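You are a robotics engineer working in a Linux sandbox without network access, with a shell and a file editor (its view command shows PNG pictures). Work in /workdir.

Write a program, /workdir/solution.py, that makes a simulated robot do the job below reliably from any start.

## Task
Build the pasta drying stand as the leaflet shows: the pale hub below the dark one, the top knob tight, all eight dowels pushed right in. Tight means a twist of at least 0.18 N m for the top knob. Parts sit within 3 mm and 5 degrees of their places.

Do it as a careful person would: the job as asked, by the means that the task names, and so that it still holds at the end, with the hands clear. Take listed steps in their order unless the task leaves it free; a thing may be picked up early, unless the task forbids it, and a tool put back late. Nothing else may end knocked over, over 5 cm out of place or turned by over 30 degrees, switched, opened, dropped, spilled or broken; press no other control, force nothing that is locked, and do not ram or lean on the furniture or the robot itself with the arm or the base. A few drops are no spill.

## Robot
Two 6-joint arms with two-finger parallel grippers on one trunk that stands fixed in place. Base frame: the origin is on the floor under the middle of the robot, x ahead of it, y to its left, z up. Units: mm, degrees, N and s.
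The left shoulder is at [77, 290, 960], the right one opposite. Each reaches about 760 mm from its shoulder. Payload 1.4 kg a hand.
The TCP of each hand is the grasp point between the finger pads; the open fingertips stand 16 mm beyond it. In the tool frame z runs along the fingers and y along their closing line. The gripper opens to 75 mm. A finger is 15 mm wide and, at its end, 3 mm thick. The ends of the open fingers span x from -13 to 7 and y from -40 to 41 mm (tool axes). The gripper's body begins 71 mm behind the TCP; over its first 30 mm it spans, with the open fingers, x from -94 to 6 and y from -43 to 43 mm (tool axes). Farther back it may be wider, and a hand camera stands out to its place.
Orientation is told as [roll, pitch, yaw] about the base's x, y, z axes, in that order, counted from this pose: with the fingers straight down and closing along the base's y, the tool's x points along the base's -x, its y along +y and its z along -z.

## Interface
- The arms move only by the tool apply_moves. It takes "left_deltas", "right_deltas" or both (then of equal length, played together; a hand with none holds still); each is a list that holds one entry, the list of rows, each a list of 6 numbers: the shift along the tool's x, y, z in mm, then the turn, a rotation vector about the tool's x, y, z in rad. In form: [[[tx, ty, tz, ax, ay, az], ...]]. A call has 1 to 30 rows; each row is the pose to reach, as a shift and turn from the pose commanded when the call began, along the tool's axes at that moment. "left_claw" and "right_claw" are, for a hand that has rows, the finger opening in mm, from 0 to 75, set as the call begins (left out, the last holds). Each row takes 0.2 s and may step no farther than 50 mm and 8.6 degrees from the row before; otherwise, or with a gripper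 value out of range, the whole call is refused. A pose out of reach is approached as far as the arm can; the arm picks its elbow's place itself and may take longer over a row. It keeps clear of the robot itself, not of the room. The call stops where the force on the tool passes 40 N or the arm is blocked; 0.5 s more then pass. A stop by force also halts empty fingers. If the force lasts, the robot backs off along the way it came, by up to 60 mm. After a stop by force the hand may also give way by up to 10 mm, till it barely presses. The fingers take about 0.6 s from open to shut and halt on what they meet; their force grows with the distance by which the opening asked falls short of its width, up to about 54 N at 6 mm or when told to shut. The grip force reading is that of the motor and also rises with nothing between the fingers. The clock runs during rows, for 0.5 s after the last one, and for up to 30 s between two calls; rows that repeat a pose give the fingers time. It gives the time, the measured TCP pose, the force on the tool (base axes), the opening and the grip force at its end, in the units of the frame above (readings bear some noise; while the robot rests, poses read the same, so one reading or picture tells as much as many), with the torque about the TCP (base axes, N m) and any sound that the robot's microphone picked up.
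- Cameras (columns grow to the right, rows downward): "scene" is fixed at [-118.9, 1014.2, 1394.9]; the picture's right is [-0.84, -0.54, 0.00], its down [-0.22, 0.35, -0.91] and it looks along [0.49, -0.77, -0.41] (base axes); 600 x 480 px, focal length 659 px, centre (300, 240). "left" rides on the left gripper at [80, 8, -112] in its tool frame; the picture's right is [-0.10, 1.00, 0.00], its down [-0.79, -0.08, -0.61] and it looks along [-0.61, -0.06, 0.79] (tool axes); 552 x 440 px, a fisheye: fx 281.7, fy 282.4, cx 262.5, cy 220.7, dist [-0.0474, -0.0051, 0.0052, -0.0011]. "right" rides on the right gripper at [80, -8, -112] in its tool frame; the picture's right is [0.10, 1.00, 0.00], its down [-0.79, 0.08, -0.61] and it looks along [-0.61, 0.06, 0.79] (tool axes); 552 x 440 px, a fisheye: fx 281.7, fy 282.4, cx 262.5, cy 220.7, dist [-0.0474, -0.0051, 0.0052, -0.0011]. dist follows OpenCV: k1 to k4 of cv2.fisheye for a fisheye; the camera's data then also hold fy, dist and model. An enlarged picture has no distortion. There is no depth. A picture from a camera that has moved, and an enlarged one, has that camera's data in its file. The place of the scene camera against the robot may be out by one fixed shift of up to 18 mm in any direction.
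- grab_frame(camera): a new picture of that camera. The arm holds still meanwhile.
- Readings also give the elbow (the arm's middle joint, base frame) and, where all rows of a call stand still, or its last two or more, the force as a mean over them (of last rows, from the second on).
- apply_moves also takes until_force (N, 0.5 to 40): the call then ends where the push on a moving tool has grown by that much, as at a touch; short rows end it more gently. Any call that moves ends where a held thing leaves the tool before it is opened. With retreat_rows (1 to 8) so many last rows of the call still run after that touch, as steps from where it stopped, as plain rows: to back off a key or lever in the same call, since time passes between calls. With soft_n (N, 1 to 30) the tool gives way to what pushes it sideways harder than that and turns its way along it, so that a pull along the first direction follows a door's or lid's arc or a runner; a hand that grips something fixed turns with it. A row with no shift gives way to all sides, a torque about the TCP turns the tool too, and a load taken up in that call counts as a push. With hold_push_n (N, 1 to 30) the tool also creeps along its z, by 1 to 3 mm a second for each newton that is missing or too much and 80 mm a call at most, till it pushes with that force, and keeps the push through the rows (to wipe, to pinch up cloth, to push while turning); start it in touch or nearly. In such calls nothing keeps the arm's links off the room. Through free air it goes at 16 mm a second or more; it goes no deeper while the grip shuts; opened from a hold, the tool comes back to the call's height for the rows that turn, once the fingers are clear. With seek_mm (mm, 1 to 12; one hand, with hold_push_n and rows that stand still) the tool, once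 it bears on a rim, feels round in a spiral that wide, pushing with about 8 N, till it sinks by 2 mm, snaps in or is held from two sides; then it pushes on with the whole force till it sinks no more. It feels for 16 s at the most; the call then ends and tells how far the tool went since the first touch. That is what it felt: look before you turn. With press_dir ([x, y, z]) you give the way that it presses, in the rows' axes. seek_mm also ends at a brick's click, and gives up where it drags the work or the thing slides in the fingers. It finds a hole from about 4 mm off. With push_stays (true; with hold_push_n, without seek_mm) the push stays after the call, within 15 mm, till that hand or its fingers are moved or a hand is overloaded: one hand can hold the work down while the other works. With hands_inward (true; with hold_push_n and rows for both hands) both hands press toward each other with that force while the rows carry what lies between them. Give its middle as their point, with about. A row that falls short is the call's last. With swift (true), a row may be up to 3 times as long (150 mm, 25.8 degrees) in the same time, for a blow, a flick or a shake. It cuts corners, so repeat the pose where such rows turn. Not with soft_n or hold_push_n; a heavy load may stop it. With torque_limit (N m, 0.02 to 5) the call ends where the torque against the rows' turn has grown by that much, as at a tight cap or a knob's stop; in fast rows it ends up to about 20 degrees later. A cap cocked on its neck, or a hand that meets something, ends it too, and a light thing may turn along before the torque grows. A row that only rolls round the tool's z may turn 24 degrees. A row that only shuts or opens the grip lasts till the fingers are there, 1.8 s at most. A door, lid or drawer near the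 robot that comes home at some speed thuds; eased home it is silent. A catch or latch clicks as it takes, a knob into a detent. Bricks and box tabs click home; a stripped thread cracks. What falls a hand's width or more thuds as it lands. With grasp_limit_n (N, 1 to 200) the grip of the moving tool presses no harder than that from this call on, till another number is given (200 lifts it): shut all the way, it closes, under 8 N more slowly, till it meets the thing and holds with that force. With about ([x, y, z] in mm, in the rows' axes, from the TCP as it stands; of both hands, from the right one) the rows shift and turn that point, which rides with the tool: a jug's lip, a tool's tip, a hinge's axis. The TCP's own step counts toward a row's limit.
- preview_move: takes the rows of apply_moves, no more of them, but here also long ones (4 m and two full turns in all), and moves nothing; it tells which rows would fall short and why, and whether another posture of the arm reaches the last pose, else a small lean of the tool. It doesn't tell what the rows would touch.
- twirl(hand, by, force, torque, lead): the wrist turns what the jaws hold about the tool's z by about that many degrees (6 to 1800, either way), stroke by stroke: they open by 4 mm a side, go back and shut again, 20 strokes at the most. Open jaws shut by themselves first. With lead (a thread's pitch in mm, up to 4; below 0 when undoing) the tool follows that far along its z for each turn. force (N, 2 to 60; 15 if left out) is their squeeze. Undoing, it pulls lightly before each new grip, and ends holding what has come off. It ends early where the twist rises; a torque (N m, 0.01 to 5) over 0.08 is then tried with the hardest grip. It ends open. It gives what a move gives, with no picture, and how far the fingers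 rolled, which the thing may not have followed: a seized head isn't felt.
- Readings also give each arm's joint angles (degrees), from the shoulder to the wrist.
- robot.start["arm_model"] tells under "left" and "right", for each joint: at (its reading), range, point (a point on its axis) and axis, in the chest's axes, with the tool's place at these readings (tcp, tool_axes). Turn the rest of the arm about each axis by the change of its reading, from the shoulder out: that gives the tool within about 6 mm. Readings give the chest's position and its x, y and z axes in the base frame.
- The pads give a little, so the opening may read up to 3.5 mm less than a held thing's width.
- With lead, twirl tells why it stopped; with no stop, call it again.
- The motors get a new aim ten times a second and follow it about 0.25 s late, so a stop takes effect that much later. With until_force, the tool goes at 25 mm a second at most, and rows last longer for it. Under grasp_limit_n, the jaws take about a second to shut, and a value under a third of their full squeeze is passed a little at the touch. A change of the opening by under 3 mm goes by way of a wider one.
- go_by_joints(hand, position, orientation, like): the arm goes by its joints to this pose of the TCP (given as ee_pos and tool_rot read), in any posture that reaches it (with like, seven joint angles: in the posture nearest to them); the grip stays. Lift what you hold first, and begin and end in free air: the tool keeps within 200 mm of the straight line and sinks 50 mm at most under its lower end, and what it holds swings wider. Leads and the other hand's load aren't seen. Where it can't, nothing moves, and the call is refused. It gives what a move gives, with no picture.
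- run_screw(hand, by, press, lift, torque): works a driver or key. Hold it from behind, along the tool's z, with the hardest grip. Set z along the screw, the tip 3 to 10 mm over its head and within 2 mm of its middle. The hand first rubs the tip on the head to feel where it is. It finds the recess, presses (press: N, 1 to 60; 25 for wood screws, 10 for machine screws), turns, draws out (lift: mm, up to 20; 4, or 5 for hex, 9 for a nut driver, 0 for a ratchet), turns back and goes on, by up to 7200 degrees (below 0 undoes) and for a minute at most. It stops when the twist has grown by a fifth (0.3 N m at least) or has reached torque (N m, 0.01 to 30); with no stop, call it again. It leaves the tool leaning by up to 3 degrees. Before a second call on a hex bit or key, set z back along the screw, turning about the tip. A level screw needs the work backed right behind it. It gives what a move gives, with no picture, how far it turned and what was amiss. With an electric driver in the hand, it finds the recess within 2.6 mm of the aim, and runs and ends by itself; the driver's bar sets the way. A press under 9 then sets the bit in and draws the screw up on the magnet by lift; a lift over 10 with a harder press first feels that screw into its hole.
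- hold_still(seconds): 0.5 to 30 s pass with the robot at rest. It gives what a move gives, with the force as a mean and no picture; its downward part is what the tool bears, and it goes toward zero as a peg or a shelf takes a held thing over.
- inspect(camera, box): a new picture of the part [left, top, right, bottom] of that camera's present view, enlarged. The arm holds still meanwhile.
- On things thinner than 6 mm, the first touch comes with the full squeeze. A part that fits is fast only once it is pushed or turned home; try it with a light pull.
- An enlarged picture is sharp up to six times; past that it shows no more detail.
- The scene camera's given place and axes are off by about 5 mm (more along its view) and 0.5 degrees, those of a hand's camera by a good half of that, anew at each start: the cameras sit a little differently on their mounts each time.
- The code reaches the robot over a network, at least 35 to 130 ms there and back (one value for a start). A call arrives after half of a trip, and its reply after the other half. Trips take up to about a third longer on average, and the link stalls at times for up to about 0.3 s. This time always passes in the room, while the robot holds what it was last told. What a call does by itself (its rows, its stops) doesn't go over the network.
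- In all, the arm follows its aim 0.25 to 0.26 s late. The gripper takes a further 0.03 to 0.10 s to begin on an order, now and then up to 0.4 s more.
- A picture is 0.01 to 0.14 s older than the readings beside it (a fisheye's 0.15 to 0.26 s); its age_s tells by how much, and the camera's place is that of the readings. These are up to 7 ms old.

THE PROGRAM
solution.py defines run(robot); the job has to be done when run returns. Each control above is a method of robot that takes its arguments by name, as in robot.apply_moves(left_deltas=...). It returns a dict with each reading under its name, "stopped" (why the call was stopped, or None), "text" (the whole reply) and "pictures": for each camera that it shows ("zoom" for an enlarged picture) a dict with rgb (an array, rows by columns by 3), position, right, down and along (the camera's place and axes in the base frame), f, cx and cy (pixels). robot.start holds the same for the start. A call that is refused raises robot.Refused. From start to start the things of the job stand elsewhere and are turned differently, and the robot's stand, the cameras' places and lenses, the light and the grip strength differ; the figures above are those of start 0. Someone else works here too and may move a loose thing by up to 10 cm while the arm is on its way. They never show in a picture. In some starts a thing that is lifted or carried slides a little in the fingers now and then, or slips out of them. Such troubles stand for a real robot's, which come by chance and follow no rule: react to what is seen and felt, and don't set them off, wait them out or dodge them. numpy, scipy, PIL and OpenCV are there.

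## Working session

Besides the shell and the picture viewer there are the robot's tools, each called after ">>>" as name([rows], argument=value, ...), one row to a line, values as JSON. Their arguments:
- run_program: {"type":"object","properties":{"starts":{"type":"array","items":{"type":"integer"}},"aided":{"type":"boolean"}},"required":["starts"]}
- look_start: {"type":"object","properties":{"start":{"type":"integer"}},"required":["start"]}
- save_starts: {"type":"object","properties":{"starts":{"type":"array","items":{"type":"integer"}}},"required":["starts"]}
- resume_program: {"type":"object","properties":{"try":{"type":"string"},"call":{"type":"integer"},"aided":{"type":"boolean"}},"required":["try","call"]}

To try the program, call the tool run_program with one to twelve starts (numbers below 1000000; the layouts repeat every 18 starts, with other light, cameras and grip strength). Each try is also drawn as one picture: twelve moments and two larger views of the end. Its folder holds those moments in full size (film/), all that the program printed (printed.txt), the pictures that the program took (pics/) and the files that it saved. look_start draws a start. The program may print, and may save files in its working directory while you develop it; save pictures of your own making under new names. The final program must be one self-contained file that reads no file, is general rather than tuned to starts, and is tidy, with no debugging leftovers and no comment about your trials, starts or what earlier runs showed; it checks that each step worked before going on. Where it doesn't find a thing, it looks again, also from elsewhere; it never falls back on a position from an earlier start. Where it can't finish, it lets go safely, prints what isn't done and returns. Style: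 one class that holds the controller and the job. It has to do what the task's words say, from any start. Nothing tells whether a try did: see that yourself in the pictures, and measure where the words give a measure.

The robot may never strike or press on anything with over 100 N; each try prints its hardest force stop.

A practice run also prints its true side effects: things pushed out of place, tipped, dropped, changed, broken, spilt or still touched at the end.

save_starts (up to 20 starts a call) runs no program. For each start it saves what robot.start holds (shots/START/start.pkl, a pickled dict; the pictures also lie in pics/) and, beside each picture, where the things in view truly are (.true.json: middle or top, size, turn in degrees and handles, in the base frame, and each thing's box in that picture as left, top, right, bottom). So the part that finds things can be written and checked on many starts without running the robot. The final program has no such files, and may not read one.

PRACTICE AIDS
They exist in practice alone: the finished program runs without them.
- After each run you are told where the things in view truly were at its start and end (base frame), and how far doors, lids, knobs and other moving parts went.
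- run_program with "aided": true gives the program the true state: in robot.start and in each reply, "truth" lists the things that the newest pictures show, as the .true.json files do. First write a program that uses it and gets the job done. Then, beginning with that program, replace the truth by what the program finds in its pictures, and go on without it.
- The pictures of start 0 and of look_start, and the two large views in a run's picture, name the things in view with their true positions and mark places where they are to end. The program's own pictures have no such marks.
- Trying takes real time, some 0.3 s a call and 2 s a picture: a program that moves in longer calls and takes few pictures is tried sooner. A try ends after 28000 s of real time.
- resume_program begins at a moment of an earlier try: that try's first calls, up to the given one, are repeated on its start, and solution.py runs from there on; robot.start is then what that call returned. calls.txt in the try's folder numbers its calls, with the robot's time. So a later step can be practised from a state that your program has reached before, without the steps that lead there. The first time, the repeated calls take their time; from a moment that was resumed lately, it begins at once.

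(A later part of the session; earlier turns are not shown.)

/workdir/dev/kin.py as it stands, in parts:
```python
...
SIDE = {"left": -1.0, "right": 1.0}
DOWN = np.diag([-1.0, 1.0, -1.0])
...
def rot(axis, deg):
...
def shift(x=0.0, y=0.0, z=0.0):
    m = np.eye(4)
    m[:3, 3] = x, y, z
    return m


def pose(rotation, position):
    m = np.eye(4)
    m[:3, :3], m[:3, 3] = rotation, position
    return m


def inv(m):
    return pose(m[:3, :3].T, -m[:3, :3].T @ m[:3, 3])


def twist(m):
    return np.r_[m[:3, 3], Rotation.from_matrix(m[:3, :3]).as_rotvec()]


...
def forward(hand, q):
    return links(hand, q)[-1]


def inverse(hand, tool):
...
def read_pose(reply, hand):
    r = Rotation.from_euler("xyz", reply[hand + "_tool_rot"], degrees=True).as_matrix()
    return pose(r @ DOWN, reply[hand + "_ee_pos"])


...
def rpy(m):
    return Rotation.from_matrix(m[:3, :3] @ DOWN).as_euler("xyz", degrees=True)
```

```bash
cd /workdir; cat > dev/exp3.py <<'E'
import sys, pickle
sys.path.insert(0,'/workdir/dev')
from kin import *
def tool(p,yaw=0,tilt=0):
    return shift(*p)@rot('z',yaw)@rot('y',-tilt)@pose(DOWN,[0,0,0])
DB=np.array([0.27,1.05,0.35,0.4,0.5,0.38])
def run(robot):
    log=[]; cmd={}
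    rng=np.random.default_rng(1)
    def go(h,T):
        robot.go_by_joints(hand=h,position=T[:3,3].tolist(),orientation=rpy(T).tolist()); cmd[h]=T
    def play(Q,tag,goal):
        a={}
        for h in Q:
            a[h+'_deltas']=[[twist(inv(cmd[h])@forward(h,q)).tolist() for q in Q[h]]]
            cmd[h]=forward(h,Q[h][-1])
        r=robot.apply_moves(**a)
        r.pop('pictures',None)
        log.append(dict(tag=tag,Q=Q,r=r,goal=goal)); pickle.dump(log,open('log.pkl','wb'))
        return {h:inverse(h,read_pose(r,h)) for h in Q}
    for pi,(p,yaw,tilt) in enumerate((([430,150,850],-20,0),([430,150,1060],-20,35))):
        T={'left':tool(p,yaw,tilt),'right':tool(np.array(p)*[1,-1,1],-yaw,tilt)}
        for h in T: go(h,T[h])
        q0={h:inverse(h,T[h]) for h in T}
        for n,hold,a0,a1 in ((4,1,2,1),(8,1,2,0.8),(16,1,1.8,0.5),(6,2,1.8,0.8),(12,2,1.5,0.6)):
            for k in range(4):
                s=rng.choice([-1,1],6); e=rng.normal(0,0.4,6); g={h:q0[h]+e for h in T}
                play({h:[g[h]]+[g[h]+s*DB*a*(-1)**i for i,a in enumerate(np.linspace(a0,a1,n)) for _ in range(hold)]+[g[h]] for h in T},('dith',n,hold),g)
        for f,hold in ((1.0,2),(0.8,2),(1.0,1)):
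          for k in range(3):
            e=rng.normal(0,0.6,6); g={h:q0[h]+e for h in T}
            q=play({h:[g[h]] for h in T},('loop',f,hold,0),g)
            for it in range(4):
                Q={}
                for h in T:
                    d=g[h]-q[h]; on=np.abs(d)>0.1
                    Q[h]=[np.where(on,g[h]+np.sign(d)*DB*f,q[h])]*hold+[np.where(on,g[h],q[h])]
                q=play(Q,('loop',f,hold,it+1),g)
        for ff in (0,1):
          for d in ([0,0,-1],[0.7,-0.7,0]):
            ln=lambda h,s: inverse(h,shift(*(np.array(d)*[1,-SIDE[h],1]*s))@T[h])
            sg={h:np.clip((ln(h,1)-ln(h,0))/0.02,-1,1)*DB*ff for h in T}
            play({h:[ln(h,-30)]*2+[ln(h,s)+sg[h] for s in (-24,-18,-12,-6,-3,0)] for h in T},('line',ff,d[2],0),{h:ln(h,0) for h in T})
            for i in range(1,6):
                play({h:[ln(h,3*i-s)+sg[h] for s in (2,1,0)] for h in T},('line',ff,d[2],1),{h:ln(h,3*i) for h in T})
E
cp dev/exp3.py solution.py
cat > dev/a3.py <<'E'
import sys,pickle,collections
sys.path.insert(0,'/workdir/dev')
from kin import *
np.set_printoptions(precision=2,suppress=True,linewidth=200,floatmode='fixed',sign=' ')
D=collections.defaultdict(list)
for f in sys.argv[1:]:
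  for e in pickle.load(open(f,'rb')):
    for h in e['Q']:
        T=read_pose(e['r'],h); G=forward(h,e['goal'][h])
        D[e['tag']].append(np.r_[(T[:3,3]-G[:3,3])*[1,-SIDE[h],1],np.degrees(np.linalg.norm(twist(inv(G)@T)[3:])),inverse(h,T)-e['goal'][h]])
for k,v in D.items():
    v=np.array(v); print('%-22s'%str(k),len(v),'mean',v.mean(0)[:4],'sd',v.std(0)[:3],'q mean',v.mean(0)[4:],'sd',v.std(0)[4:])
E
```

```text
(no output)
```

>>> run_program(starts=[8,3], aided=true)

```text
start 8: the program ran to its end; ended at 319 s after 182 calls; force stops 0; side effects: none; picture: runs/010_start8/film.png
truly, at the start (base frame, mm): drilled foot bar middle [373.0, 22.0, 755.0], turned 88.0 degrees; cross bar middle [631.0, 76.0, 755.0], turned -114.0 degrees; post middle [465.0, -166.0, 753.0], turned -86.0 degrees; lifting rod middle [530.0, -349.0, 818.0], turned -169.0 degrees; pale hub middle [379.0, -247.0, 754.0], turned -94.0 degrees; dowel middle [386.0, 361.0, 757.0], turned -174.0 degrees; dowel middle [428.0, 365.0, 757.0], turned -174.0 degrees; dowel middle [470.0, 370.0, 757.0], turned -174.0 degrees; dowel middle [512.0, 375.0, 757.0], turned -174.0 degrees; dark hub middle [471.0, -268.0, 754.0], turned -101.0 degrees; dowel middle [553.0, 379.0, 757.0], turned -174.0 degrees; dowel middle [595.0, 384.0, 757.0], turned -174.0 degrees; dowel middle [637.0, 389.0, 757.0], turned -174.0 degrees; dowel middle [679.0, 393.0, 757.0], turned -174.0 degrees; spacer middle [491.0, 4.0, 760.0], turned -138.0 degrees; cover disc middle [585.0, -464.0, 745.0], turned 66.0 degrees
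truly, at the end (base frame, mm): drilled foot bar middle [373.0, 22.0, 755.0], turned 88.0 degrees; cross bar middle [631.0, 76.0, 755.0], turned -114.0 degrees; post middle [465.0, -166.0, 753.0], turned -86.0 degrees; lifting rod middle [530.0, -349.0, 818.0], turned -169.0 degrees; pale hub middle [379.0, -247.0, 754.0], turned -94.0 degrees; dowel middle [386.0, 361.0, 757.0], turned -174.0 degrees; dowel middle [428.0, 365.0, 757.0], turned -174.0 degrees; dowel middle [470.0, 370.0, 757.0], turned -174.0 degrees; dowel middle [512.0, 375.0, 757.0], turned -174.0 degrees; dark hub middle [471.0, -268.0, 754.0], turned -101.0 degrees; dowel middle [553.0, 379.0, 757.0], turned -174.0 degrees; dowel middle [595.0, 384.0, 757.0], turned -174.0 degrees; dowel middle [637.0, 389.0, 757.0], turned -174.0 degrees; dowel middle [679.0, 393.0, 757.0], turned -174.0 degrees; spacer middle [491.0, 4.0, 760.0], turned -138.0 degrees; cover disc middle [585.0, -464.0, 745.0], turned 66.0 degrees

start 3: the program ran to its end; ended at 316 s after 182 calls; force stops 0; side effects: none; picture: runs/010_start3/film.png
truly, at the start (base frame, mm): drilled foot bar middle [442.0, 62.0, 755.0], turned 168.0 degrees; cross bar middle [540.0, 191.0, 755.0], turned -178.0 degrees; post middle [527.0, -168.0, 753.0], turned -85.0 degrees; lifting rod middle [498.0, -385.0, 818.0], turned -143.0 degrees; pale hub middle [360.0, -260.0, 754.0], turned 176.0 degrees; dowel middle [416.0, 400.0, 757.0], turned 175.0 degrees; dowel middle [458.0, 396.0, 757.0], turned 175.0 degrees; dowel middle [499.0, 392.0, 757.0], turned 175.0 degrees; dowel middle [541.0, 388.0, 757.0], turned 175.0 degrees; dark hub middle [460.0, -286.0, 754.0], turned -110.0 degrees; dowel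 middle [583.0, 384.0, 757.0], turned 175.0 degrees; dowel middle [625.0, 380.0, 757.0], turned 175.0 degrees; dowel middle [667.0, 376.0, 757.0], turned 175.0 degrees; dowel middle [709.0, 372.0, 757.0], turned 175.0 degrees; spacer middle [538.0, -57.0, 760.0], turned 47.0 degrees; cover disc middle [552.0, -274.0, 745.0], turned -120.0 degrees
truly, at the end (base frame, mm): drilled foot bar middle [442.0, 62.0, 755.0], turned 168.0 degrees; cross bar middle [540.0, 191.0, 755.0], turned -178.0 degrees; post middle [527.0, -168.0, 753.0], turned -85.0 degrees; lifting rod middle [498.0, -385.0, 818.0], turned -143.0 degrees; pale hub middle [360.0, -260.0, 754.0], turned 176.0 degrees; dowel middle [416.0, 400.0, 757.0], turned 175.0 degrees; dowel middle [458.0, 396.0, 757.0], turned 175.0 degrees; dowel middle [499.0, 392.0, 757.0], turned 175.0 degrees; dowel middle [541.0, 388.0, 757.0], turned 175.0 degrees; dark hub middle [460.0, -286.0, 754.0], turned -110.0 degrees; dowel middle [583.0, 384.0, 757.0], turned 175.0 degrees; dowel middle [625.0, 380.0, 757.0], turned 175.0 degrees; dowel middle [667.0, 376.0, 757.0], turned 175.0 degrees; dowel middle [709.0, 372.0, 757.0], turned 175.0 degrees; spacer middle [538.0, -57.0, 760.0], turned 47.0 degrees; cover disc middle [552.0, -274.0, 745.0], turned -120.0 degrees
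```

```bash
cd /workdir; python3 dev/a3.py runs/010_start*/log.pkl
```

```text
('dith', 4, 1)         32 mean [-0.41  0.29 -1.00  0.30] sd [ 1.07  0.81  1.21] q mean [-0.02  0.08  0.10  0.01 -0.01  0.02] sd [ 0.10  0.19  0.35  0.19  0.12  0.09]
('dith', 8, 1)         32 mean [-0.40  0.14 -1.22  0.31] sd [ 0.93  0.74  0.72] q mean [-0.01  0.13  0.06  0.04 -0.04 -0.03] sd [ 0.11  0.16  0.22  0.20  0.10  0.12]
('dith', 16, 1)        32 mean [-0.23  0.39 -1.43  0.31] sd [ 0.65  0.67  0.71] q mean [-0.04  0.16  0.06  0.03 -0.01  0.01] sd [ 0.09  0.13  0.17  0.18  0.08  0.10]
('dith', 6, 2)         32 mean [-0.65  0.22 -1.77  0.35] sd [ 1.09  0.63  1.17] q mean [ 0.02  0.14  0.20 -0.06  0.04 -0.00] sd [ 0.08  0.17  0.27  0.18  0.13  0.10]
('dith', 12, 2)        32 mean [-0.38  0.23 -1.32  0.28] sd [ 1.02  0.49  0.98] q mean [-0.01  0.12  0.11 -0.01 -0.01 -0.03] sd [ 0.08  0.14  0.29  0.18  0.10  0.10]
('loop', 1.0, 2, 0)    24 mean [-0.23 -0.42 -1.19  0.86] sd [ 3.05  2.21  2.58] q mean [ 0.11  0.09  0.06 -0.05  0.10  0.04] sd [ 0.31  0.54  0.55  0.36  0.38  0.33]
('loop', 1.0, 2, 1)    24 mean [-0.57  0.06 -1.03  0.41] sd [ 0.76  0.73  1.74] q mean [ 0.04  0.07  0.10  0.02  0.05  0.01] sd [ 0.12  0.19  0.20  0.17  0.20  0.10]
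('loop', 1.0, 2, 2)    24 mean [-0.45 -0.00 -0.75  0.24] sd [ 0.65  0.71  0.77] q mean [ 0.03  0.05  0.08 -0.01  0.02  0.01] sd [ 0.10  0.12  0.18  0.13  0.13  0.08]
('loop', 1.0, 2, 3)    24 mean [-0.47  0.04 -0.76  0.24] sd [ 0.60  0.73  0.84] q mean [ 0.04  0.07  0.06  0.02  0.05  0.02] sd [ 0.12  0.10  0.16  0.14  0.09  0.09]
('loop', 1.0, 2, 4)    24 mean [-0.25  0.07 -0.41  0.18] sd [ 0.57  0.59  0.69] q mean [ 0.01  0.02  0.06 -0.01 -0.00 -0.02] sd [ 0.09  0.12  0.17  0.14  0.08  0.08]
('loop', 0.8, 2, 0)    24 mean [-0.74 -0.29 -1.81  0.91] sd [ 2.07  1.67  4.36] q mean [ 0.03  0.21  0.19 -0.09 -0.14 -0.06] sd [ 0.20  0.62  0.43  0.32  0.38  0.37]
('loop', 0.8, 2, 1)    24 mean [-0.60  0.15 -1.28  0.42] sd [ 0.88  0.90  1.33] q mean [-0.03  0.09  0.15 -0.03 -0.10 -0.03] sd [ 0.10  0.19  0.19  0.17  0.17  0.21]
('loop', 0.8, 2, 2)    24 mean [-0.37  0.15 -1.13  0.34] sd [ 0.66  0.99  1.06] q mean [-0.02  0.10  0.09 -0.02 -0.04 -0.01] sd [ 0.12  0.16  0.16  0.14  0.18  0.13]
('loop', 0.8, 2, 3)    24 mean [-0.51  0.30 -0.99  0.29] sd [ 0.68  0.74  1.03] q mean [-0.02  0.07  0.11 -0.00 -0.04 -0.05] sd [ 0.09  0.15  0.15  0.14  0.15  0.09]
('loop', 0.8, 2, 4)    24 mean [-0.44  0.35 -0.92  0.24] sd [ 0.64  0.71  1.00] q mean [-0.04  0.06  0.11 -0.01 -0.04 -0.03] sd [ 0.11  0.13  0.15  0.11  0.14  0.09]
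('loop', 1.0, 1, 0)    24 mean [-1.49  0.58 -0.48  0.93] sd [ 2.17  1.81  4.19] q mean [-0.03 -0.05  0.17  0.11 -0.08 -0.07] sd [ 0.19  0.48  0.40  0.33  0.24  0.33]
('loop', 1.0, 1, 1)    24 mean [-0.78  0.55 -1.41  0.44] sd [ 1.12  1.05  1.52] q mean [-0.04  0.11  0.14  0.04 -0.03  0.01] sd [ 0.13  0.25  0.26  0.21  0.19  0.17]
('loop', 1.0, 1, 2)    24 mean [-0.71  0.44 -1.29  0.35] sd [ 0.77  0.90  1.09] q mean [-0.03  0.09  0.14  0.03 -0.02 -0.01] sd [ 0.13  0.17  0.23  0.17  0.16  0.13]
('loop', 1.0, 1, 3)    24 mean [-0.62  0.50 -1.15  0.32] sd [ 0.67  0.92  1.05] q mean [-0.03  0.06  0.16 -0.01  0.00 -0.01] sd [ 0.13  0.15  0.18  0.17  0.11  0.11]
('loop', 1.0, 1, 4)    24 mean [-0.50  0.43 -1.15  0.25] sd [ 0.76  0.58  0.85] q mean [-0.03  0.09  0.12  0.00  0.01 -0.01] sd [ 0.09  0.10  0.21  0.18  0.08  0.10]
('line', 0, -1, 0)     8 mean [ 0.23  0.45  0.33  0.80] sd [ 1.07  0.94  4.42] q mean [-0.07  0.14 -0.30  0.56  0.06  0.19] sd [ 0.08  0.70  0.45  0.30  0.34  0.11]
('line', 0, -1, 1)     40 mean [ 0.74  0.24  1.45  0.89] sd [ 0.75  1.06  5.32] q mean [-0.06  0.09 -0.50  0.71  0.07  0.18] sd [ 0.07  0.79  0.28  0.19  0.34  0.11]
('line', 0, 0, 0)      8 mean [ 0.70  1.28  1.60  0.79] sd [ 0.76  0.29  0.70] q mean [-0.29 -0.71  0.72 -0.72 -0.32 -0.48] sd [ 0.04  0.15  0.28  0.25  0.12  0.08]
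('line', 0, 0, 1)      40 mean [ 0.73  1.25  2.07  0.81] sd [ 1.08  0.55  0.85] q mean [-0.31 -0.71  0.62 -0.61 -0.39 -0.50] sd [ 0.08  0.15  0.24  0.17  0.19  0.11]
('line', 1, -1, 0)     8 mean [-1.50 -0.99  0.13  0.36] sd [ 0.52  0.39  1.61] q mean [ 0.12 -0.01 -0.04  0.17 -0.18  0.15] sd [ 0.08  0.27  0.21  0.18  0.13  0.10]
('line', 1, -1, 1)     40 mean [-1.62 -0.96  0.57  0.34] sd [ 0.61  0.54  1.82] q mean [ 0.12 -0.03 -0.11  0.27 -0.19  0.13] sd [ 0.05  0.28  0.27  0.21  0.12  0.12]
('line', 1, 0, 0)      8 mean [-0.22 -0.12 -3.57  0.43] sd [ 1.03  0.79  0.70] q mean [-0.06  0.25  0.43 -0.38 -0.24 -0.10] sd [ 0.10  0.12  0.13  0.18  0.11  0.10]
('line', 1, 0, 1)      40 mean [-0.21 -0.16 -3.63  0.46] sd [ 0.79  0.62  0.81] q mean [-0.05  0.27  0.39 -0.32 -0.24 -0.12] sd [ 0.08  0.16  0.25  0.23  0.10  0.10]
```

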